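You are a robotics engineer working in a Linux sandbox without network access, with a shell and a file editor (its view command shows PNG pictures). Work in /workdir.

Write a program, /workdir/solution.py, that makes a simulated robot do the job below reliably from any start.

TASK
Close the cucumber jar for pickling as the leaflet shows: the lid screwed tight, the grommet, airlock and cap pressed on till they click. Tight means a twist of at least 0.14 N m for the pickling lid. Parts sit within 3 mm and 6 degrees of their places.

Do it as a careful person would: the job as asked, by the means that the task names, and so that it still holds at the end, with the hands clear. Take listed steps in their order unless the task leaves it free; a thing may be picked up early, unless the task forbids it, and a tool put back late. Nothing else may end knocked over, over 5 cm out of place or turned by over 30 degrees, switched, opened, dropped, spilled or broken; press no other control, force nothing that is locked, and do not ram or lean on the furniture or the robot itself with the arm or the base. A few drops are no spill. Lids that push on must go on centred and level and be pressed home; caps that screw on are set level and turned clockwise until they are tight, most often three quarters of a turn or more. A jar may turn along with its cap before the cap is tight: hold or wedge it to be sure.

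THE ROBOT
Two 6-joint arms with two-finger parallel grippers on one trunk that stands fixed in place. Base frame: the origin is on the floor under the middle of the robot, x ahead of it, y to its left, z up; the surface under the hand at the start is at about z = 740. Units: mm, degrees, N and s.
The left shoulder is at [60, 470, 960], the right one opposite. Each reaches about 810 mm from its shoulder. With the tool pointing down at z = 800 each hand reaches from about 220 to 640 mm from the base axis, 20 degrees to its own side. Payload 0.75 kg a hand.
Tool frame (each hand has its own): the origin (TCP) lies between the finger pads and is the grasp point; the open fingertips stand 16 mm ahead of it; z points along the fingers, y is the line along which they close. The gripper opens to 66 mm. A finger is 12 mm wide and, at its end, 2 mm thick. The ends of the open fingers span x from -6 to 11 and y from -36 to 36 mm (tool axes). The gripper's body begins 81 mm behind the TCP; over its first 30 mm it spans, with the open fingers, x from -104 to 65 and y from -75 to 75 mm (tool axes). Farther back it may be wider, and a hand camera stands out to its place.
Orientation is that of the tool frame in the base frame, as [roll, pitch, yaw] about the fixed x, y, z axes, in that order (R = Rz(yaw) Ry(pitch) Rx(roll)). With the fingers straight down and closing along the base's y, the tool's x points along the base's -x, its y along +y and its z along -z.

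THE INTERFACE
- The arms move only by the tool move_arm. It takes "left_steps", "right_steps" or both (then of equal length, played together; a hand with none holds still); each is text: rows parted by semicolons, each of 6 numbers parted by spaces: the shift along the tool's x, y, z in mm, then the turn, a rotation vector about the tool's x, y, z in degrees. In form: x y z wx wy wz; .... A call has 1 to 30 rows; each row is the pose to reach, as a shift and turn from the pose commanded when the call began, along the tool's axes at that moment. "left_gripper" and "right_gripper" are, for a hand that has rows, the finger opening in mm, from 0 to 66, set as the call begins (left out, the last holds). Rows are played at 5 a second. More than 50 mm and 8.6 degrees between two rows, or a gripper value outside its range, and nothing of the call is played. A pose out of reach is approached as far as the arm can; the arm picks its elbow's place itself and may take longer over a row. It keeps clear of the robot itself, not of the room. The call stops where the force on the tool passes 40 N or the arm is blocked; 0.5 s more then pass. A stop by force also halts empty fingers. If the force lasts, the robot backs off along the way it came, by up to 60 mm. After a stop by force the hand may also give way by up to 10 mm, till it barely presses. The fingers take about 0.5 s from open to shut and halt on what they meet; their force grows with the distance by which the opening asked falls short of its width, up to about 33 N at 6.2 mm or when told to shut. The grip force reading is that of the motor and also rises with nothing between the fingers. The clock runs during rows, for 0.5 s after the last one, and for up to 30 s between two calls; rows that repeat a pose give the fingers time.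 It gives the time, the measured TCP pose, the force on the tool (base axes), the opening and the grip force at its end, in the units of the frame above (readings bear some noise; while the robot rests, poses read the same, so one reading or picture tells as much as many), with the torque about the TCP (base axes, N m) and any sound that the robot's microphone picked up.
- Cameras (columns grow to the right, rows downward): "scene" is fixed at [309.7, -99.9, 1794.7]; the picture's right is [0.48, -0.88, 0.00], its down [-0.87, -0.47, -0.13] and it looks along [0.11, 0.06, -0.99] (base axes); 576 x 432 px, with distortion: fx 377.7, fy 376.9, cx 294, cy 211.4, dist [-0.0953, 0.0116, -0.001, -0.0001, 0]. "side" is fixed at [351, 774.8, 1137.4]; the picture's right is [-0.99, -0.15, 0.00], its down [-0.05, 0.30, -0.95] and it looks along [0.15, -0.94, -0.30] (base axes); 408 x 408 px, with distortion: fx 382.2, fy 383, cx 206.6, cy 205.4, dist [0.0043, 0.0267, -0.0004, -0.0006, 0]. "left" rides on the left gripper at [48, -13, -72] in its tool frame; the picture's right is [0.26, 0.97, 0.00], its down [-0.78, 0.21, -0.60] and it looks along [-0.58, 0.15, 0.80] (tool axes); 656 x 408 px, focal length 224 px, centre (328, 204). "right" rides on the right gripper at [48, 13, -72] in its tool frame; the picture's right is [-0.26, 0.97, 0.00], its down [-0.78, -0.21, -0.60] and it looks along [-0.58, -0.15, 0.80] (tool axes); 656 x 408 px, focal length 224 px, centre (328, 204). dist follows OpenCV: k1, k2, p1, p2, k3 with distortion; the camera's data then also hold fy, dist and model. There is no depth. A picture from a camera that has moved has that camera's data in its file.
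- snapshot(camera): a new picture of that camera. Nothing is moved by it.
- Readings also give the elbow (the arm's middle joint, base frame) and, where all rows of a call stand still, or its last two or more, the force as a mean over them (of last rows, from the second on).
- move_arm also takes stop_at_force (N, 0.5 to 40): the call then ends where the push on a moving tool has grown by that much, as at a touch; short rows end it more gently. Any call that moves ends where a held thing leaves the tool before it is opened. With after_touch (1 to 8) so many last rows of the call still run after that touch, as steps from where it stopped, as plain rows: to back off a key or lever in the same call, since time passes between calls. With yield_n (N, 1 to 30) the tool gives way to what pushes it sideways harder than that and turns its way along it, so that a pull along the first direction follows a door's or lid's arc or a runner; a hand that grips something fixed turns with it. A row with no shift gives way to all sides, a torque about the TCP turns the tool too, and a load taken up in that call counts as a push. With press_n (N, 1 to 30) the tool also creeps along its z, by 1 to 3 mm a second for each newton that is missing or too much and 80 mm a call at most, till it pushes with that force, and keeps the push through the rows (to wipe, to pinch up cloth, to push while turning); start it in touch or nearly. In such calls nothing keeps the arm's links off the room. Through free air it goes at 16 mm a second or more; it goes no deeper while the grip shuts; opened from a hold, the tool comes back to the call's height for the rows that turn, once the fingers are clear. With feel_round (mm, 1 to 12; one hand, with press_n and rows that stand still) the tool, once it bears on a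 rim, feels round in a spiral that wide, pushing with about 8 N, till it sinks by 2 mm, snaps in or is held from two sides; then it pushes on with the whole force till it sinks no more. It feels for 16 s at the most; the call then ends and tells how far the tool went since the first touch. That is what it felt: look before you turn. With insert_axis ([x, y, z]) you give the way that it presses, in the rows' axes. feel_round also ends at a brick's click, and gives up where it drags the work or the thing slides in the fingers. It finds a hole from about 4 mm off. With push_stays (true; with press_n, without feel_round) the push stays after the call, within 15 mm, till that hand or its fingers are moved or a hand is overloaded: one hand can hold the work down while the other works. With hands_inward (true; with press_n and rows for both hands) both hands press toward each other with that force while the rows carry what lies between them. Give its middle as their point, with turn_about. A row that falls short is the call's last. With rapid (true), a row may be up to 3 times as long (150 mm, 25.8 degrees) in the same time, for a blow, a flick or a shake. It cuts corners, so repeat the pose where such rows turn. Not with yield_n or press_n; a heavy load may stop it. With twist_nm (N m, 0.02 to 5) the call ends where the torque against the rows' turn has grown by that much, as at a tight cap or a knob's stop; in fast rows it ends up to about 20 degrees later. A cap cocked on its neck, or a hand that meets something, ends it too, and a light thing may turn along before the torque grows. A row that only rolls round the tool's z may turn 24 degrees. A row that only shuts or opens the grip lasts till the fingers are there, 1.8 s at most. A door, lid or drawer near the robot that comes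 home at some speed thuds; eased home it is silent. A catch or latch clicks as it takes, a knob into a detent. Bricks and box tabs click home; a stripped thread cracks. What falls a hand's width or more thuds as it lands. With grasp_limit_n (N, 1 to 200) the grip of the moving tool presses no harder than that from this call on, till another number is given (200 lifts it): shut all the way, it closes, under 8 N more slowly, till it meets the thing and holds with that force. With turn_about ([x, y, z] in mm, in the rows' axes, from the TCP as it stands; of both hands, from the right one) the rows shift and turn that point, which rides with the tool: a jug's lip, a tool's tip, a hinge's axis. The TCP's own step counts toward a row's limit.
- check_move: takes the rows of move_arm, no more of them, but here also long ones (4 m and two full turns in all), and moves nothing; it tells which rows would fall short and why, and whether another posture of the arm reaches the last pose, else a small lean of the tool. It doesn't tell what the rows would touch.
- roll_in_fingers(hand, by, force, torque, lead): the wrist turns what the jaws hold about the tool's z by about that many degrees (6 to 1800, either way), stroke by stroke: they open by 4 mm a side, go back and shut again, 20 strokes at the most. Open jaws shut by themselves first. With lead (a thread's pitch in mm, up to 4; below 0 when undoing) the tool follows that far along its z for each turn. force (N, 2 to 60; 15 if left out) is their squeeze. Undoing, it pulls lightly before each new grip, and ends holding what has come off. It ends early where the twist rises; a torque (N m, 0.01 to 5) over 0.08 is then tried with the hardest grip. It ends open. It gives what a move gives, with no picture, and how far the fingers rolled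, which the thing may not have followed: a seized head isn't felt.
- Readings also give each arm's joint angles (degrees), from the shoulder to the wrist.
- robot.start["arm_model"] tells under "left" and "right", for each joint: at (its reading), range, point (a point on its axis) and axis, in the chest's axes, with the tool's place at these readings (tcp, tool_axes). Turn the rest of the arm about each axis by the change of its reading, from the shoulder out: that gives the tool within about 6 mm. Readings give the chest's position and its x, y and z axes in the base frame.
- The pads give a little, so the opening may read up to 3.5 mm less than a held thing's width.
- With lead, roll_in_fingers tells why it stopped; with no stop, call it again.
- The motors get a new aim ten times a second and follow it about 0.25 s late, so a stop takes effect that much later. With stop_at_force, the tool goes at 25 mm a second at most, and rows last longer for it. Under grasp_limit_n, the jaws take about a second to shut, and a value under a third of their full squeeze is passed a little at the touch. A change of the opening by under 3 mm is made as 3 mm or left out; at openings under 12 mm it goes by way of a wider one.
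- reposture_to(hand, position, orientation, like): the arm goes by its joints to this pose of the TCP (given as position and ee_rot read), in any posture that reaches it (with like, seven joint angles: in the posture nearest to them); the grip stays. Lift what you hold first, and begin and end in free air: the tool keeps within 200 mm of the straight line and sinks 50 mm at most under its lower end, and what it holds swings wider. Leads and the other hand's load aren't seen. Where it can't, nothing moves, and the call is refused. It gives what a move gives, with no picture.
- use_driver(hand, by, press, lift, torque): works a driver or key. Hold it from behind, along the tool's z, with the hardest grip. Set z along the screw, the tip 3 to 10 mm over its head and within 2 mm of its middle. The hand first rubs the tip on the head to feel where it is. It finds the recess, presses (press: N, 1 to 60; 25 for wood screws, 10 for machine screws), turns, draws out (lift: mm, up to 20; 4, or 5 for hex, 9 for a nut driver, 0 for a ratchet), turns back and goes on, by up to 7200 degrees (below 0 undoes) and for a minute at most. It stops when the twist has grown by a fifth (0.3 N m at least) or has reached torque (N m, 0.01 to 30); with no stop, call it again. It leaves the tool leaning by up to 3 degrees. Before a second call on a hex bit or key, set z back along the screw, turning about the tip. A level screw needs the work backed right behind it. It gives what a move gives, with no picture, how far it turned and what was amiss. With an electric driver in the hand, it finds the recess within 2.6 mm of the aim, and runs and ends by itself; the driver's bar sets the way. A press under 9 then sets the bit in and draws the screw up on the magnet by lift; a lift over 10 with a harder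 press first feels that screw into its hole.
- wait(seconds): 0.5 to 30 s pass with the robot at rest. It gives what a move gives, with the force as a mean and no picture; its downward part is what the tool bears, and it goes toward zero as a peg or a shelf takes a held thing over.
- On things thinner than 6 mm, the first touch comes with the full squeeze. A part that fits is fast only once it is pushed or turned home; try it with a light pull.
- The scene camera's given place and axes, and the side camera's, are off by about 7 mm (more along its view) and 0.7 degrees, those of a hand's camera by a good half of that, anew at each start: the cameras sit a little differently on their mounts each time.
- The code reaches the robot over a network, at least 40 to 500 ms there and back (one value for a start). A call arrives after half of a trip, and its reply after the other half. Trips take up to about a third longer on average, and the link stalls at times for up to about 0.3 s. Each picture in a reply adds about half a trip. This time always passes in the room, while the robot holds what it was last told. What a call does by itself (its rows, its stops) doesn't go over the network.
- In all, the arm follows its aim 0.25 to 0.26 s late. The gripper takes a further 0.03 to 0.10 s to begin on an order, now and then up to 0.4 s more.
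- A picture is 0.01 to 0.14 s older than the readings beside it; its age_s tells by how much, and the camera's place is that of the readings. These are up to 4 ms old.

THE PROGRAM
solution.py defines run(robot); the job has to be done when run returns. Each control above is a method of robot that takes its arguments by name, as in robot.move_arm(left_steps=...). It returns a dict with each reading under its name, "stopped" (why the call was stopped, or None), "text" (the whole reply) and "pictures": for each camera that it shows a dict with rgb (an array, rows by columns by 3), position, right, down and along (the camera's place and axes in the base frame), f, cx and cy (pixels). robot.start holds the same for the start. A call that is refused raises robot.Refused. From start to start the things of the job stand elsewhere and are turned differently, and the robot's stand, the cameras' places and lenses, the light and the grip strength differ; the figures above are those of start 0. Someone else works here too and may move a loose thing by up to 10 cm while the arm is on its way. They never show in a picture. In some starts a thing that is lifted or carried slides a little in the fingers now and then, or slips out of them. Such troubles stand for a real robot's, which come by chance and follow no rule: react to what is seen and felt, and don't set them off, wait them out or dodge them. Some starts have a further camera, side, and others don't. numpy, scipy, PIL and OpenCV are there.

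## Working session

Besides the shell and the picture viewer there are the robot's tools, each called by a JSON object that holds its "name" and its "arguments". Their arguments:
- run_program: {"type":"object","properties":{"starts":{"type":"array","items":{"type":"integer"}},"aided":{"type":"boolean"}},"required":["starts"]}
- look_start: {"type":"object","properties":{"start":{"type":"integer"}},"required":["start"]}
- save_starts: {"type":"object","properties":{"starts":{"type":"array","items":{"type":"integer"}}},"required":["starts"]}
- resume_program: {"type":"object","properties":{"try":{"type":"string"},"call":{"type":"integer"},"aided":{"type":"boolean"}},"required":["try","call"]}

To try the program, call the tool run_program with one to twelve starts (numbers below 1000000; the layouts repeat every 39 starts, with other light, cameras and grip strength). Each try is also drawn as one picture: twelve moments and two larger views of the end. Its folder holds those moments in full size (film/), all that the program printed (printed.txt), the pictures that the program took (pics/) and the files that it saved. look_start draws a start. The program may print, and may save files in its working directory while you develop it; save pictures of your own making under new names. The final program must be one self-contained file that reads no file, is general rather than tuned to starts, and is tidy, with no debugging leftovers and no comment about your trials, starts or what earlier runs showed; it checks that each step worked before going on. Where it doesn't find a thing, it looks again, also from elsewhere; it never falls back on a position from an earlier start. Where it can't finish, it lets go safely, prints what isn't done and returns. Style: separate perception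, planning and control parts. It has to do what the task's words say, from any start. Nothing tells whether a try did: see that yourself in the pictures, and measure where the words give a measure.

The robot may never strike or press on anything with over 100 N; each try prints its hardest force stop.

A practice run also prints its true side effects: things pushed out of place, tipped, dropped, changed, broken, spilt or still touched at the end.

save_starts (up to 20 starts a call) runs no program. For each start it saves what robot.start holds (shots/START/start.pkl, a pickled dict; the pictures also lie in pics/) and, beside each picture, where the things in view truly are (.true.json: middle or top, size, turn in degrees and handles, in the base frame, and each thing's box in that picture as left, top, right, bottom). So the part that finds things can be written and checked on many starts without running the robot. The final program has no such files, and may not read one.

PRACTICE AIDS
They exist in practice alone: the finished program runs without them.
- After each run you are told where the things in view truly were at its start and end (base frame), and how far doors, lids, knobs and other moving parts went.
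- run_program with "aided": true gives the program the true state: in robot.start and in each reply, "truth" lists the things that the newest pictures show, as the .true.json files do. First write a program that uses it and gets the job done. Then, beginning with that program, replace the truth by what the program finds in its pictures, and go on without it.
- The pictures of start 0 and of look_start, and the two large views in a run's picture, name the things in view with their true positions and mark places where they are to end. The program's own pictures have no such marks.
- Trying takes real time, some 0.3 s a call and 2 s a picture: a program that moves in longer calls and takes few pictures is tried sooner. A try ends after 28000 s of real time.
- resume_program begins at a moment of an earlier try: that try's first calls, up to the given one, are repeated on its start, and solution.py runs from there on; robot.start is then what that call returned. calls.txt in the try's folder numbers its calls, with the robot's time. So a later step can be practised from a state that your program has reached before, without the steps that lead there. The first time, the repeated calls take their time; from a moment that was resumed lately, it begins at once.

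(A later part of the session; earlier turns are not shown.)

```bash
cd /workdir && ls dev dev/src && wc -l dev/src/*.py
```

```text
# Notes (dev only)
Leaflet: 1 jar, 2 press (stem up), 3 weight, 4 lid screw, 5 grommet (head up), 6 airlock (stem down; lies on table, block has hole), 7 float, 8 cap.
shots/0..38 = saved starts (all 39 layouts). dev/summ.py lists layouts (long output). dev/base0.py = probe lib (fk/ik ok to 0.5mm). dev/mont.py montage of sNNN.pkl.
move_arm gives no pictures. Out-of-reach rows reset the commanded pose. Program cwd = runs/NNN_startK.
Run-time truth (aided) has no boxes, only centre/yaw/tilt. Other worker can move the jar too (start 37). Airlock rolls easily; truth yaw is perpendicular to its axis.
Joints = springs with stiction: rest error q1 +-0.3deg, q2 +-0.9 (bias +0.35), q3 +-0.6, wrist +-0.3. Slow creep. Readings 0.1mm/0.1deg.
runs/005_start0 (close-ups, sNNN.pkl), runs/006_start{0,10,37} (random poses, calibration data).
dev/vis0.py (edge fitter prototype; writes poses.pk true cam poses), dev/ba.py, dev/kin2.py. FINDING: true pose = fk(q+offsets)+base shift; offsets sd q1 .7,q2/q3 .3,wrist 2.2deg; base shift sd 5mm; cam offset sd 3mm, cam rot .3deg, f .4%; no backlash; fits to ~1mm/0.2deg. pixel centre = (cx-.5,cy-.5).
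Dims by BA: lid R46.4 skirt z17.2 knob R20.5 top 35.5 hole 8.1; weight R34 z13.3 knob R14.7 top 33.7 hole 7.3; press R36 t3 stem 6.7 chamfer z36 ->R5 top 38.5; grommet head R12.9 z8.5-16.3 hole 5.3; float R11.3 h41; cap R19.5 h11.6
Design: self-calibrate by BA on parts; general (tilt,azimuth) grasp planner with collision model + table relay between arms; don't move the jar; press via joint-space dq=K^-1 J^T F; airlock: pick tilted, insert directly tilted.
runs/008_start0: s0-4 finger openings 66,50,34,18,0; s5-9 side views lid,weight,grommet,press,airlock; s10-19 gripper; s20-22 jar; s23 airlock. Stiffness Nm/rad ~ q1 86,q2 265,q3 120-150,q5 100 (dev/stiff.py). Plain Cartesian push gives 40-100% lateral force. Wrist singular near tilt 45 at table height (use |q4|<=90 branch).
dev:
act.py
ba.py
base0.py
build.py
col.py
col2.py
dbg.py
exp.py
exp_servo.py
exp_survey.py
fing.py
kin.py
kin2.py
load.py
meas.py
mont.py
pnp.py
rec.py
rig0.pkl
sol.py
src
stiff.py
summ.py
t_fing.py
t_jar.py
t_plan.py
t_rings.py
t_rings2.py
t_rings3.py
t_stand.py
t_survey.py
t_world.py
vis0.py

dev/src:
10_geometry.py
15_parts.py
20_perception.py
25_world.py
30_planning.py
40_control.py
50_job.py
  114 dev/src/10_geometry.py
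   95 dev/src/15_parts.py
  459 dev/src/20_perception.py
  135 dev/src/25_world.py
  267 dev/src/30_planning.py
  128 dev/src/40_control.py
  157 dev/src/50_job.py
 1355 total
```

```bash
cd /workdir && cat dev/src/10_geometry.py dev/src/15_parts.py
```

```text
"""Closes the cucumber jar for pickling: press, weight, lid, grommet, airlock, float, cap.

The file has five parts: geometry, perception, planning, control and the job itself.
Lengths are in mm, angles in degrees, forces in N and torques in N m.
"""
from copy import copy
from dataclasses import dataclass, field, replace
from functools import cache

import cv2
import numpy as np
from scipy.linalg import block_diag
from scipy.spatial.transform import Rotation

# =============================================================================================
# Geometry: rotations, the arms and the parts
# =============================================================================================

UP = np.array([0.0, 0.0, 1.0])
SIDES = {"left": -1, "right": 1}
JOINT_MIN = np.array([-175.0, -104.0, 2.0, -175.0, -105.0, -175.0])
JOINT_MAX = np.array([175.0, 70.0, 178.0, 175.0, 126.0, 175.0])
UPPER_ARM = np.array([60.0, 0.0, 300.0])
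FOREARM = 300.0
WRIST_TO_TCP = 199.7


class Trouble(Exception):
    """A step did not work out; the message says what was seen or felt."""


def unit(v):
    return v / np.maximum(np.linalg.norm(v, axis=-1, keepdims=True), 1e-9)


def turn(rotvec):
    return Rotation.from_rotvec(rotvec, degrees=True).as_matrix()


def rotvec_of(matrix):
    return Rotation.from_matrix(matrix).as_rotvec(degrees=True)


def about(axis, angle):
    """Rotation matrices about the x (0), y (1) or z (2) axis, for one angle or many."""
    a = np.radians(angle)
    i, j = (axis + 1) % 3, (axis + 2) % 3
    m = np.zeros(np.shape(a) + (3, 3))
    m[..., axis, axis] = 1.0
    m[..., i, i] = m[..., j, j] = np.cos(a)
    m[..., j, i] = np.sin(a)
    m[..., i, j] = -np.sin(a)
    return m


def frame_along(axis):
    """A rotation whose z is the given axis."""
    z = unit(np.asarray(axis, float))
    x = unit(np.cross([0.0, 1.0, 0.0] if abs(z[1]) < 0.9 else [1.0, 0.0, 0.0], z))
    return np.column_stack([x, np.cross(z, x), z])


def angle_between(a, b):
    return np.degrees(np.arccos(np.clip(np.sum(unit(a) * unit(b), axis=-1), -1, 1)))


def bearing(v):
    return np.degrees(np.arctan2(v[..., 1], v[..., 0]))


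def hand_axes(heading, tilt):
    """Tool axes with a level closing line, the fingers leaning by tilt toward the heading."""
    return about(2, heading) @ about(1, 180.0 - np.asarray(tilt, float))


def shoulder(side):
    return np.array([60.0, -470.0 * SIDES[side], 960.0])


def arm_chain(side, q):
    """Elbow, wrist, TCP and tool axes at the joint angles q (one set or many)."""
    s = SIDES[side]
    axes = about(2, s * q[..., 0]) @ about(1, q[..., 1])
    elbow = shoulder(side) + axes @ UPPER_ARM
    axes = axes @ about(1, q[..., 2])
    wrist = elbow + FOREARM * axes[..., 2]
    axes = axes @ about(2, s * q[..., 3]) @ about(1, q[..., 4]) @ about(2, s * q[..., 5])
    return elbow, wrist, wrist + WRIST_TO_TCP * axes[..., 2], axes


def arm_joints(side, tcp, axes):
    """Joint angles, elbow up and wrist bent forward, for tool poses; NaN where out of reach."""
    s = SIDES[side]
    wrist = tcp - WRIST_TO_TCP * axes[..., 2] - shoulder(side)
    upper = np.linalg.norm(UPPER_ARM)
    crank = np.degrees(np.arctan2(UPPER_ARM[0], UPPER_ARM[2]))
    cosine = (np.sum(wrist**2, axis=-1) - upper**2 - FOREARM**2) / (2 * upper * FOREARM)
    bend = np.arccos(np.where(np.abs(cosine) <= 1, cosine, np.nan))
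    lean = np.arctan2(np.hypot(wrist[..., 0], wrist[..., 1]), wrist[..., 2])
    lean = lean - np.arctan2(FOREARM * np.sin(bend), upper + FOREARM * np.cos(bend))
    waist, lift, elbow = bearing(wrist), np.degrees(lean) - crank, np.degrees(bend) + crank
    m = np.swapaxes(about(2, waist) @ about(1, lift + elbow), -1, -2) @ axes
    roll = np.degrees(np.arctan2(m[..., 1, 2], m[..., 0, 2]))
    pitch = np.degrees(np.arccos(np.clip(m[..., 2, 2], -1, 1)))
    spin = np.degrees(np.arctan2(m[..., 2, 1], -m[..., 2, 0]))
    return np.stack([s * waist, lift, elbow, s * roll, pitch, s * spin], axis=-1)


def arm_jacobian(side, q, point=(0.0, 0.0, 0.0)):
    """Shift (mm) of a point of the tool and turn (degrees) of the tool, per degree of each joint."""
    _, _, tcp, axes = arm_chain(side, q + np.vstack([np.zeros(6), 1e-3 * np.eye(6)]))
    places = tcp + axes @ np.asarray(point, float)
    return 1e3 * np.hstack([places[1:] - places[0], rotvec_of(axes[1:] @ axes[0].T)]).T

TABLE_Z = 740.0


@dataclass(frozen=True)
class Shape:
    """A round part: its section as (radius, height) corners, and the range of its colour.

    The colour is given against the table's wood, as lowest and highest values of
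    log(red / green), log(blue / green) and log(green). Rings are further circles that show
    as edges; of a clear part only they and the flanks do.
    """
    name: str
    profile: tuple
    colour: tuple
    rings: tuple = ()
    clear: bool = False

    @property
    def radius(self):
        return max(r for r, _ in self.profile)

    @property
    def height(self):
        return max(z for _, z in self.profile)


WOOD_COLOUR = ((-0.15, -0.2, -1.0), (0.15, 0.24, 0.5))
WHITE_COLOUR = ((-0.42, 0.26, 0.25), (-0.2, 0.55, 1.2))
JAR = Shape("jar", ((0, 0), (47, 0), (47, 125), (41.5, 148), (41.5, 165), (38, 165),
                    (38, 121), (0, 121)),
            ((-0.55, -0.25, -0.9), (-0.22, 0.24, 0.25)),
            rings=((38, 165), (41.5, 165), (43.5, 126.5)), clear=True)
PRESS = Shape("press", ((0, 0), (36, 0), (36, 3), (6.7, 3), (6.7, 36), (5, 38.5), (0, 38.5)),
              ((-1.4, -0.45, -1.0), (-0.58, 0.22, 0.7)))
WEIGHT = Shape("weight", ((7.3, 0), (34, 0), (34, 13.3), (14.7, 13.3), (14.7, 33.7), (7.3, 33.7)),
               ((-0.9, 0.35, -0.8), (-0.45, 0.7, 0.9)))
LID = Shape("lid", ((8.1, 0), (46.4, 0), (46.4, 17.2), (20.5, 17.2), (20.5, 35.5), (8.1, 35.5)),
            ((-0.42, 0.26, 0.1), (-0.2, 0.55, 1.2)))
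GROMMET = Shape("grommet", ((5.3, 0), (7.5, 0), (7.5, 8.5), (12.9, 8.5), (12.9, 16.3), (5.3, 16.3)),
                ((-0.45, 0.2, -2.6), (-0.05, 0.65, -0.6)))
AIRLOCK = Shape("airlock", ((0, 0), (3.2, 0), (4.2, 2), (4.2, 17.5), (16.5, 30.5), (16.5, 92.3),
                            (14.5, 92.3), (14.5, 31.5), (0, 31.5)),
                ((-0.42, 0.22, -0.4), (-0.15, 0.52, 0.42)), rings=((16.8, 59.6), (16.8, 60.9)))
FLOAT = Shape("float", ((0, 0), (11.3, 0), (11.3, 41), (0, 41)),
              ((-0.4, -1.8, -0.7), (0.1, -0.32, 1.0)))
CAP = Shape("cap", ((0, 0), (19.5, 0), (19.5, 11.6), (0, 11.6)),
            ((0.22, 0.1, -1.3), (1.3, 0.6, 0.6)))
BLOCK = Shape("block", ((0, 0), (35, 0), (35, 28), (0, 28)),
              ((-0.27, -0.03, 0.3), (-0.08, 0.2, 0.9)))
PARTS = (PRESS, WEIGHT, LID, GROMMET, AIRLOCK, FLOAT, CAP)


@dataclass(frozen=True)
class Thing:
    """A part in a pose: the middle of its underside and the direction of its axis."""
    shape: Shape
    foot: np.ndarray
    axis: np.ndarray = field(default_factory=UP.copy)

    def at(self, height):
        return self.foot + height * self.axis

    @property
    def middle(self):
        return self.at(self.shape.height / 2)

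    def moved(self, shift):
        return replace(self, foot=self.foot + shift)

    def carried(self, place, axes):
        """This thing, given in a frame with that place and those axes, in the outer frame."""
        return Thing(self.shape, place + axes @ self.foot, axes @ self.axis)

    def seen_from(self, place, axes):
        return self.carried(-place @ axes, axes.T)

    def points(self, radius, height, angle):
        local = np.stack(np.broadcast_arrays(radius * np.cos(angle), radius * np.sin(angle),
                                             height), axis=-1)
        return self.foot + local @ frame_along(self.axis).T

    def hull(self, count=12):
        """Points round each corner of the section."""
        radius, height = np.array(self.shape.profile, float).T[:, :, None]
        return self.points(radius, height, np.linspace(0, 2 * np.pi, count, endpoint=False))


def level_axes(count, lean=90.0):
    return list(about(2, np.arange(count) * 360.0 / count) @ about(1, lean)[:, 2])


def resting(shape, xy, axis=UP):
    """The part on the table, its middle over xy."""
    thing = Thing(shape, -axis * shape.height / 2, axis)
    return thing.moved(np.r_[xy[0], xy[1], TABLE_Z - thing.hull(72)[..., 2].min()])
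```

```bash
cd /workdir && cat dev/src/20_perception.py
```

```text
# =============================================================================================
# Perception: pictures, outlines and the calibration of the arms
# =============================================================================================

# Edges of a finger in the tool frame, y counted outward from its pad, and a hull round it.
FINGER_EDGES = np.array([[16.02, 16.65, -20.0], [7.99, 0.66, 18.51], [-2.04, 0.26, 17.51],
                         [-23.34, 5.92, -45.0]])
FINGER_HULL = np.vstack([FINGER_EDGES, [[18, 20, -24], [20, 34, -28], [22, 44, -45], [22, 6, -50],
                                        [-24, 6, -75], [0, 60, -60]]])
TABLE_GRID = np.stack(np.meshgrid(np.arange(160.0, 780, 4), np.arange(-620.0, 540, 4), [0.0]),
                      axis=-1).reshape(-1, 3)


def gauss_newton(errors, start, mean, stiffness, scale, rounds=2):
    """Robust least squares with a Gaussian prior; errors(x) has one row per measurement."""
    x = np.array(start, float)
    for _ in range(rounds):
        error = errors(x)
        slope = np.stack([errors(x + 1e-3 * step) - error for step in np.eye(len(x))], -1) * 1e3
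        weight = 1 / np.sqrt(1 + np.sum(error**2, axis=1, keepdims=True) / scale**2)
        slope = (slope * weight[..., None]).reshape(-1, len(x))
        information = slope.T @ slope
        x -= np.linalg.solve(information + stiffness,
                             slope.T @ (error * weight).ravel() + stiffness @ (x - mean))
    return x, information


def hand_camera(side):
    """The nominal place and axes of a hand's camera in its tool frame."""
    s = SIDES[side]
    along = unit(np.array([-0.5767, -0.1528 * s, 0.8025]))
    down = unit(np.cross(along, [-0.256 * s, 0.9667, 0.0]))
    return np.array([48.2, 12.8 * s, -72.1]), np.column_stack([np.cross(down, along), down, along])


def both_fingers(points, opening):
    points = points + [0.0, opening / 2, 0.0]
    return np.stack([points, points * [1, -1, 1]])


def sample(image, pixels):
    grid = pixels.reshape(-1, pixels.shape[-2], 2).astype(np.float32)
    parts = [cv2.remap(image, part, None, cv2.INTER_LINEAR, borderMode=cv2.BORDER_CONSTANT)
             for part in np.array_split(grid, len(grid) // 30000 + 1)]
    return np.concatenate(parts).reshape(pixels.shape[:-1] + image.shape[2:])


class View:
    """A picture and where it was taken from; Rig.aim puts in the calibrated pose."""

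    def __init__(self, camera, picture, opening=None):
        self.camera, self.opening = camera, opening
        self.image = cv2.GaussianBlur(picture["rgb"].astype(np.float32), (0, 0), 0.6)
        given = np.column_stack([picture["right"], picture["down"], picture["along"]])
        self.given_axes = self.axes = Rotation.from_matrix(given).as_matrix()
        self.given_place = self.place = np.array(picture["position"], float)
        self.given_focal = self.focal = np.array([picture["f"], picture.get("fy", picture["f"])])
        self.centre = np.array([picture["cx"], picture["cy"]]) - 0.5
        self.distortion = picture.get("dist")
        self.wood, self.free, self.cache = None, None, {}
        if camera in SIDES:
            place, axes = hand_camera(camera)
            tool = self.given_axes @ axes.T
            self.q = arm_joints(camera, self.given_place - tool @ place, tool)

    def project(self, points):
        local = (points - self.place) @ self.axes
        flat = np.clip(local[..., :2] / np.maximum(local[..., 2:], 1.0), -20, 20)
        if self.distortion is not None:
            squared = np.minimum(np.sum(flat**2, axis=-1, keepdims=True), 1.5)
            flat = flat * (1 + self.distortion[0] * squared + self.distortion[1] * squared**2)
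        return flat * self.focal + self.centre

    def pixel_size(self, point):
        return max((point - self.place) @ self.axes[:, 2], 20.0) / self.focal[0]

    def tones(self):
        red, green, blue = cv2.split(np.log(self.image + 12))
        return np.dstack([red - green, blue - green, green])

    def likeness(self, colour):
        """For each pixel, how well it fits a range of colour, from 0 to 1."""
        if colour not in self.cache:
            if "tones" not in self.cache:
                self.cache["tones"] = self.tones() - self.wood
            low, high = np.float32(colour)
            tones = self.cache["tones"]
            excess = (tones - np.clip(tones, low, high)) / np.float32([0.04, 0.05, 0.12])
            self.cache[colour] = np.exp(-0.5 * np.einsum("ijk,ijk->ij", excess, excess))
        return self.cache[colour]

    def paint(self, mask, points):
        """Blanks the convex outline of some points in a mask."""
        if np.min((points - self.place) @ self.axes[:, 2]) > 1:
            hull = cv2.convexHull(np.round(self.project(points)).astype(np.int32))
            cv2.fillConvexPoly(mask, hull, 0)

    def free_of(self, things):
        """The mask of what neither the fingers nor these things hide."""
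        mask = self.free.copy()
        for thing in things:
            rings = thing.hull(24)
            for pair in zip(rings, rings[1:]):
                self.paint(mask, np.vstack(pair))
        return cv2.erode(mask, np.ones((5, 5)), borderValue=0)

    def edges(self, points, tangents, reach):
        """The edge nearest to each point, within reach pixels: its pixel, normal and strength."""
        pixels = self.project(points)
        along = unit(self.project(points + 0.5 * tangents) - pixels)
        normals = along[:, ::-1] * [1, -1]
        offsets = np.arange(-reach - 1, reach + 1.01, 0.5)
        line = pixels[:, None] + normals[:, None] * offsets[:, None]
        colours = sum(sample(self.image, line + k * along[:, None]) for k in (-1, 0, 1)) / 3
        slope = np.linalg.norm(colours[:, 2:] - colours[:, :-2], axis=2)
        before, here, after, offsets = slope[:, :-2], slope[:, 1:-1], slope[:, 2:], offsets[2:-2]
        peaks = (here >= before) & (here >= after) & (here > 3)
        best = np.argmax(peaks * here * np.exp(-0.5 * (offsets / reach)**2), axis=1)
        before, here, after = (a[np.arange(len(best)), best] for a in (before, here, after))
        finer = np.clip(0.25 * (before - after) / np.minimum(before - 2 * here + after, -1e-6), -.3, .3)
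        found = pixels + normals * (offsets[best] + finer)[:, None]
        return found, normals, peaks.any(axis=1) * np.minimum(here / 15, 1)


def wood_tone(views):
    """The table's colour as one camera shows it; other colours are judged against it."""
    tones = np.vstack([view.tones()[::4, ::4].reshape(-1, 3) for view in views])
    woody = (np.abs(tones[:, 0] - 0.4) < 0.26) & (np.abs(tones[:, 1] + 0.55) < 0.3)
    return np.median(tones[woody], axis=0)


def outline(thing, eye, spacing):
    """Points and tangents of the edges that show from the eye, and which of them are contours."""
    shape = thing.shape
    local = (eye - thing.foot) @ frame_along(thing.axis)
    distance, facing = np.hypot(local[0], local[1]), np.arctan2(local[1], local[0])
    corners = np.array(shape.profile, float)
    runs = np.roll(corners, -1, axis=0) - corners
    normals = unit(runs[:, ::-1] * [1, -1])
    rows = []

    def circle(radius):
        return np.linspace(0, 2 * np.pi, int(np.clip(2 * np.pi * radius / spacing, 16, 90)), False)

    for i, (radius, height) in enumerate(corners):
        if radius > 0 and not shape.clear:
            angle = circle(radius)
            first, second = (n[0] * (distance * np.cos(angle) - radius) + n[1] * (local[2] - height)
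                             > 0 for n in (normals[i - 1], normals[i]))
            shows = first | second if runs[i] @ normals[i - 1] < 0 else first & second
            rows += [(radius, height, a, 0, 0, c) for a, c in zip(angle[shows], (first ^ second)[shows])]
        if normals[i, 0] > 0.3:
            cosine = (radius - normals[i, 1] / normals[i, 0] * (local[2] - height)) / max(distance, 1e-6)
            count = int(min(np.linalg.norm(runs[i]) / spacing, 30)) if abs(cosine) < 1 else 0
            rows += [(*(corners[i] + runs[i] * (k + 0.5) / count), sign * np.arccos(cosine), *runs[i], 1)
                     for k in range(count) for sign in (-1, 1)]
    for radius, height in shape.rings:
        rows += [(radius, height, a, 0, 0, 1) for a in circle(radius)]
    radius, height, angle, outward, upward, contour = np.array(rows, float).T
    angle = angle + facing
    points = thing.points(radius, height, angle)
    onward = thing.points(radius + 1e-3 * outward, height + 1e-3 * upward,
                          angle + 1e-3 * ((outward == 0) & (upward == 0)))
    shows = np.ones(len(points), bool) if shape.clear else ~hides(thing, points, eye)
    return points[shows], unit(onward - points)[shows], contour[shows] > 0


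def hides(thing, points, eye):
    """Whether the thing itself lies between each of its points and the eye."""
    shape = thing.shape
    section = np.zeros((int(shape.height * 4) + 9, int(shape.radius * 4) + 9), np.float32)
    cv2.fillPoly(section, [np.round(np.array(shape.profile) * 4 + [0, 4]).astype(np.int32)], 1)
    steps = np.arange(1, np.hypot(shape.height, 2 * shape.radius), 1.2)[:, None]
    rays = (points - thing.foot)[:, None] + unit(eye - points)[:, None] * steps
    height = rays @ thing.axis
    radius = np.sqrt(np.maximum(np.sum(rays**2, axis=-1) - height**2, 0))
    inside = sample(cv2.erode(section, np.ones((3, 3))), np.stack([radius, height + 1], -1) * 4)
    return inside.max(axis=1) > 0.5


def skin(thing):
    """Points spread evenly just inside the part's surface."""
    corners = np.array(thing.shape.profile, float)
    area = np.linalg.norm(np.diff(corners, axis=0), axis=1) * (corners[1:, 0] + corners[:-1, 0])
    share = np.r_[0, np.cumsum(area + 1e-6)] / area.sum()
    where = (np.arange(40) + 0.5) / 40
    radius, height = (np.interp(where, share, column) for column in corners.T)
    return thing.points(0.85 * radius, height, 2.4 * np.arange(40))


def surround(thing):
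    """A level ring of points a little outside the part."""
    hull = thing.hull().reshape(-1, 3) - thing.middle
    angle = np.linspace(0, 2 * np.pi, 20, endpoint=False)
    ways = np.column_stack([np.cos(angle), np.sin(angle), 0 * angle])
    support = hull[np.argmax(hull @ ways.T, axis=0)] * [1, 1, 0]
    return thing.middle + support + ways * (7 + 0.3 * np.ptp(hull[:, 2]))


def table_scores(view, thing, shifts):
    """How well the part, shifted over the table, fits the colours of a view; NaN where unseen."""
    def mean(points, *colours):
        pixels = view.project(points + shifts[:, None])
        free = sample(view.free, pixels)
        total = np.where(free.mean(axis=1) > 0.6, free.sum(axis=1), np.nan)
        return [np.sum(free * sample(view.likeness(c), pixels), axis=1) / total for c in colours]

    inside, = mean(skin(thing), thing.shape.colour)
    alike, wood = mean(surround(thing), thing.shape.colour, WOOD_COLOUR)
    return inside * np.minimum(wood / 0.45, 1) - alike


def search_table(views, shape, axes=(UP,), taken=()):
    """The part's best pose on the table by its colour in the views, and the mean score there."""
    start = resting(shape, (0, 0), axes[0])
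    votes, voters = np.zeros((2, len(TABLE_GRID)))
    for view in views:
        pixels = view.project(start.middle + TABLE_GRID)[:, None]
        width = int(shape.radius / view.pixel_size(np.array([400, 0, TABLE_Z]))) // 2 * 2 + 3
        patches = cv2.blur(view.likeness(shape.colour), (min(width, 31),) * 2)
        near_wood = cv2.blur(view.likeness(WOOD_COLOUR), (min(4 * width, 99),) * 2) > 0.15
        votes += sample(patches * near_wood * view.free, pixels)[:, 0]
        voters += sample(view.free, pixels)[:, 0]
    hopeful = votes > 0.25 * voters + 0.03 * len(views)
    for other in taken:
        hopeful &= np.linalg.norm((TABLE_GRID - other.middle)[:, :2], axis=1) > other.shape.radius
    shifts = TABLE_GRID[hopeful]
    best = (None, 0.0)
    for axis in axes if len(shifts) else ():
        thing = resting(shape, (0, 0), axis)
        scores = np.array([table_scores(view, thing, shifts) for view in views])
        scores = np.nansum(scores, axis=0) / (np.isfinite(scores).sum(axis=0) + 0.1 * len(views))
        if scores.max() > best[1]:
            best = (thing.moved(shifts[np.argmax(scores)]), scores.max())
    return best


@dataclass(frozen=True)
class Fit:
    """A part's pose as one view shows it."""
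    thing: Thing
    support: float             # share of the visible contour that lies on an edge
    visible: float             # share of the contour that is in sight
    colour: float              # share of the visible body that has the part's colour
    information: np.ndarray    # of the middle's place, from the edges alone

    @property
    def good(self):
        return self.support > 0.55 and self.visible > 0.3 and self.colour > 0.3


def displaced(points, middle, moves):
    """Points shifted and turned about a middle, by one move (mm, degrees) or each of many."""
    turns = np.swapaxes(turn(moves[..., 3:]), -1, -2)
    return middle + moves[..., None, :3] + (points - middle) @ turns


def fit_outline(view, guess, spread, cover=()):
    """Fits a part's outline to a view; each row of spread is one likely error of the guess."""
    free = view.free_of(cover)
    pixel = view.pixel_size(guess.middle)
    colour = view.likeness(guess.shape.colour)

    def posed(x):
        move = x @ spread
        foot, tip = displaced(np.array([guess.foot, guess.at(1.0)]), guess.middle, move)
        return Thing(guess.shape, foot, tip - foot)

    def in_sight(points):
        return sample(free, view.project(points)[None])[0] > 0.9

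    def merits(thing, moves, reach):
        points, tangents, contour = outline(thing, view.place, max(3 * pixel, 2))
        points, tangents = points[contour], tangents[contour]
        across = unit(view.project(points + tangents) - view.project(points))[:, ::-1] * [reach, -reach]
        pixels = view.project(displaced(points, thing.middle, moves))
        contrast = np.linalg.norm(sample(view.image, pixels + across) - sample(view.image, pixels - across), axis=-1)
        merit = np.minimum(contrast / (10 + 8 * reach), 1)
        if not guess.shape.clear:
            merit += np.abs(sample(colour, pixels + across) - sample(colour, pixels - across))
        body = view.project(displaced(skin(thing), thing.middle, moves))
        seen, body_seen = sample(free, pixels), sample(free, body)
        return (np.sum(seen * merit, axis=1) / (seen.sum(axis=1) + 5)
                + min(reach / 3, 1) * np.sum(body_seen * sample(colour, body), axis=1) / (body_seen.sum(axis=1) + 5))

    x, random = np.zeros(len(spread)), np.random.default_rng(0)
    doubt = np.linalg.norm(spread[:, :3], axis=1).max() / pixel
    breadth = 1.5
    for reach in [r for r in (12, 6, 3, 1.5) if r < 0.7 * doubt] + [0.8, 0.8]:
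        steps = random.normal(size=(300, len(x))) * np.linspace(0, 1, 300)[:, None]**0.5 * breadth
        merit = merits(posed(x), steps @ spread, reach) - 0.005 * np.sum((x + steps)**2, axis=1)
        x, breadth = x + steps[np.argsort(merit)[-3:]].mean(axis=0), min(0.6 * breadth, 2 * reach / doubt)

    for reach in (1, 1) if guess.shape.clear else (2.5, 1.5, 1.5):
        thing = posed(x)
        points, tangents, contour = outline(thing, view.place, 2.5 * pixel)
        sight = in_sight(points)
        found, normals, strength = view.edges(points, tangents, reach)
        weight = sight * strength * np.where(contour, 1, 0.5)
        weight *= 3 / np.sqrt(max(weight.sum() / 25, 1))

        def errors(move):
            miss = view.project(displaced(points, thing.middle, move)) - found
            return (weight * np.sum(miss * normals, axis=1))[:, None]

        step, _ = gauss_newton(lambda d: errors(d @ spread), 0 * x, -x, np.eye(len(x)), 0.3 * reach * weight.max() + 1e-6)
        x = x + step
    _, information = gauss_newton(errors, step @ spread, 0, np.eye(6), 0.5 * weight.max() + 1e-6, 1)
    close = np.abs(errors(step @ spread)[:, 0]) < 0.9 * weight
    body = view.project(skin(posed(x)))[None]
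    return Fit(posed(x), np.sum(close * contour * np.minimum(2 * strength, 1)) / max(np.sum(sight & contour), 8),
               np.mean(sight[contour]), np.sum(sample(colour * free, body)) / max(np.sum(sample(free, body)), 3),
               information[:3, :3])


def spread_of(level=0.0, height=0.0, lean=0.0, heading=0.0):
    """Likely errors of a pose in the room, in mm and degrees."""
    rows = np.diag([level, level, height, lean, lean, heading]).astype(float)
    return rows[rows.any(axis=1)]


@dataclass
class Sighting:
    """Where a camera saw a landmark, in the camera's own frame."""
    view: View
    landmark: int
    point: np.ndarray
    root: np.ndarray           # turns an error of the point into units of its scatter


class Rig:
    """What is known of the errors of the arms and cameras, refined by every sighting.

    Each camera has 16 values: 6 joint offsets, the shift of its arm's base, the shift and turn
    on its mount, and the error of its focal length in percent.
    """
    HAND_DOUBT = np.array([0.8, 0.35, 0.35, 2.5, 2.5, 2.5, 6, 6, 4, 3.3, 3.3, 3.3, .3, .3, .3, .4])
    FIXED_DOUBT = np.array([1e-3] * 9 + [9, 9, 9, 0.7, 0.7, 0.7, 0.5])

    def __init__(self):
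        doubts = {"left": self.HAND_DOUBT, "right": self.HAND_DOUBT, "scene": self.FIXED_DOUBT}
        self.values = {camera: np.zeros(16) for camera in doubts}
        self.priors = {camera: (np.zeros(16), np.diag(doubt**-2.0)) for camera, doubt in doubts.items()}
        self.wood, self.landmarks, self.sightings = {}, [], []

    def chain(self, side, q):
        """The true elbow, wrist, TCP and tool axes at these readings."""
        *points, axes = arm_chain(side, q + self.values[side][:6])
        return *(point + self.values[side][6:9] for point in points), axes

    def tool(self, side, q):
        return self.chain(side, q)[2:]

    def joints(self, side, tcp, axes):
        """The readings at which the tool truly has this pose."""
        return arm_joints(side, tcp - self.values[side][6:9], axes) - self.values[side][:6]

    def mount(self, side, values=None):
        values = self.values[side] if values is None else values
        place, axes = hand_camera(side)
        return place + values[9:12], turn(values[12:15]) @ axes

    def camera_poses(self, views, values):
        camera = views[0].camera
        if camera not in SIDES:
            return (np.array([view.given_place for view in views]) + values[9:12],
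                    turn(values[12:15]) @ np.array([view.given_axes for view in views]))
        _, _, tcp, tool = arm_chain(camera, np.array([view.q for view in views]) + values[:6])
        place, axes = self.mount(camera, values)
        return tcp + values[6:9] + tool @ place, tool @ axes

    def aim(self, view):
        """Gives a view its calibrated pose, its reference colour and the mask of the fingers."""
        values = self.values[view.camera]
        (view.place,), (view.axes,) = self.camera_poses([view], values)
        view.focal = view.given_focal * (1 + values[15] / 100)
        view.wood = self.wood[view.camera]
        view.free = np.ones(view.image.shape[:2], np.float32)
        if view.camera in SIDES:
            tcp, axes = self.tool(view.camera, view.q)
            for hull in both_fingers(FINGER_HULL, view.opening):
                view.paint(view.free, tcp + hull @ axes.T)
        return view

    def learn_mount(self, views):
        """Finds how a hand's camera sits on its mount from the edges of the open fingers."""
        side, view = views[0].camera, copy(views[0])
        view.image = np.mean([v.image for v in views], axis=0)
        runs = np.diff(FINGER_EDGES, axis=0)
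        picks = [(i, t) for i, line in enumerate(((.1, .93, 20), (.25, .75, 8), (.06, .9, 26)))
                 for t in np.linspace(*line)]
        points = both_fingers(np.array([FINGER_EDGES[i] + t * runs[i] for i, t in picks]), view.opening)
        tangents = both_fingers(unit(runs[[i for i, _ in picks]]), 0)
        points, tangents = points.reshape(-1, 3), tangents.reshape(-1, 3)

        def pixels(values):
            view.place, view.axes = self.mount(side, values)
            view.focal = view.given_focal * (1 + values[15] / 100)
            return view.project(points)

        values = np.zeros(16)
        outward = unit(pixels(values) - view.project(points + tangents))[:, ::-1] * [-1, 1]
        outward *= np.repeat([2.5, -2.5], len(picks))[:, None]
        shifts = np.stack(np.meshgrid(*[np.arange(-11.0, 12)] * 2, np.arange(-10.5, 11, 1.5)), -1).reshape(-1, 1, 3)
        light, trial = np.log(view.image.max(axis=2) + 20), view.project(points - shifts)
        steps = sample(light, trial + outward) - sample(light, trial - outward)
        values[9:12] = shifts[np.argmax(np.abs(steps.mean(axis=1))), 0]
        mean, stiffness = self.priors[side]
        for reach in (5, 3, 2, 2):
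            pixels(values)
            found, normals, strength = view.edges(points, tangents, reach)
            values, information = gauss_newton(
                lambda x: (1.5 * strength * np.sum((pixels(x) - found) * normals, axis=1))[:, None],
                values, mean, stiffness, reach / 3)
        self.values[side], self.priors[side] = values, (values, stiffness + information)

    def add_landmark(self, point):
        self.landmarks.append(np.array(point, float))
        return len(self.landmarks) - 1

    def add_sighting(self, view, landmark, thing, information=None):
        ray = thing.middle - view.place
        pixel = view.pixel_size(thing.middle)
        along = np.outer(unit(ray), unit(ray))
        depth = 0.5 + 0.4 * pixel * np.linalg.norm(ray) / thing.shape.radius
        if information is None:
            scatter = (2 + pixel)**2 * np.eye(3) + (0.2 * np.linalg.norm(ray))**2 * along
        else:
            scatter = np.linalg.inv(information + 1e-4 * np.eye(3)) + (0.2 + 0.2 * pixel)**2 * np.eye(3) + depth**2 * along
        root = np.linalg.cholesky(np.linalg.inv(view.axes.T @ scatter @ view.axes)).T
        point = ray @ view.axes * np.r_[view.focal / view.given_focal, 1]
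        self.sightings.append(Sighting(view, landmark, point, root))

    def adjust(self, scales=(2.5,)):
        """Refits the errors and the landmarks to all sightings; returns each one's misfit."""
        cameras = list(self.values)
        groups = [[s for s in self.sightings if s.view.camera == camera] for camera in cameras]
        heights = np.array(self.landmarks)[:, 2]
        size = 16 * len(cameras)

        def errors(x):
            marks, rows = np.column_stack([x[size:].reshape(-1, 2), heights]), []
            for group, values in zip(groups, x[:size].reshape(-1, 16)):
                if group:
                    places, axes = self.camera_poses([s.view for s in group], values)
                    local = np.einsum("ni,nij->nj", marks[[s.landmark for s in group]] - places, axes)
                    local[:, :2] *= 1 + values[15] / 100
                    rows.append(np.einsum("nij,nj->ni", [s.root for s in group], local - [s.point for s in group]))
            return np.vstack(rows)

        marks = np.array(self.landmarks)[:, :2].ravel()
        x = np.concatenate([*self.values.values(), marks])
        mean = np.concatenate([*(self.priors[camera][0] for camera in cameras), marks])
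        stiffness = block_diag(*(self.priors[camera][1] for camera in cameras), 1e-4 * np.eye(len(marks)))
        for scale in scales:
            x, _ = gauss_newton(errors, x, mean, stiffness, scale)
        self.values = dict(zip(cameras, x[:size].reshape(-1, 16)))
        self.landmarks = list(np.column_stack([x[size:].reshape(-1, 2), heights]))
        return np.linalg.norm(errors(x), axis=1)
```

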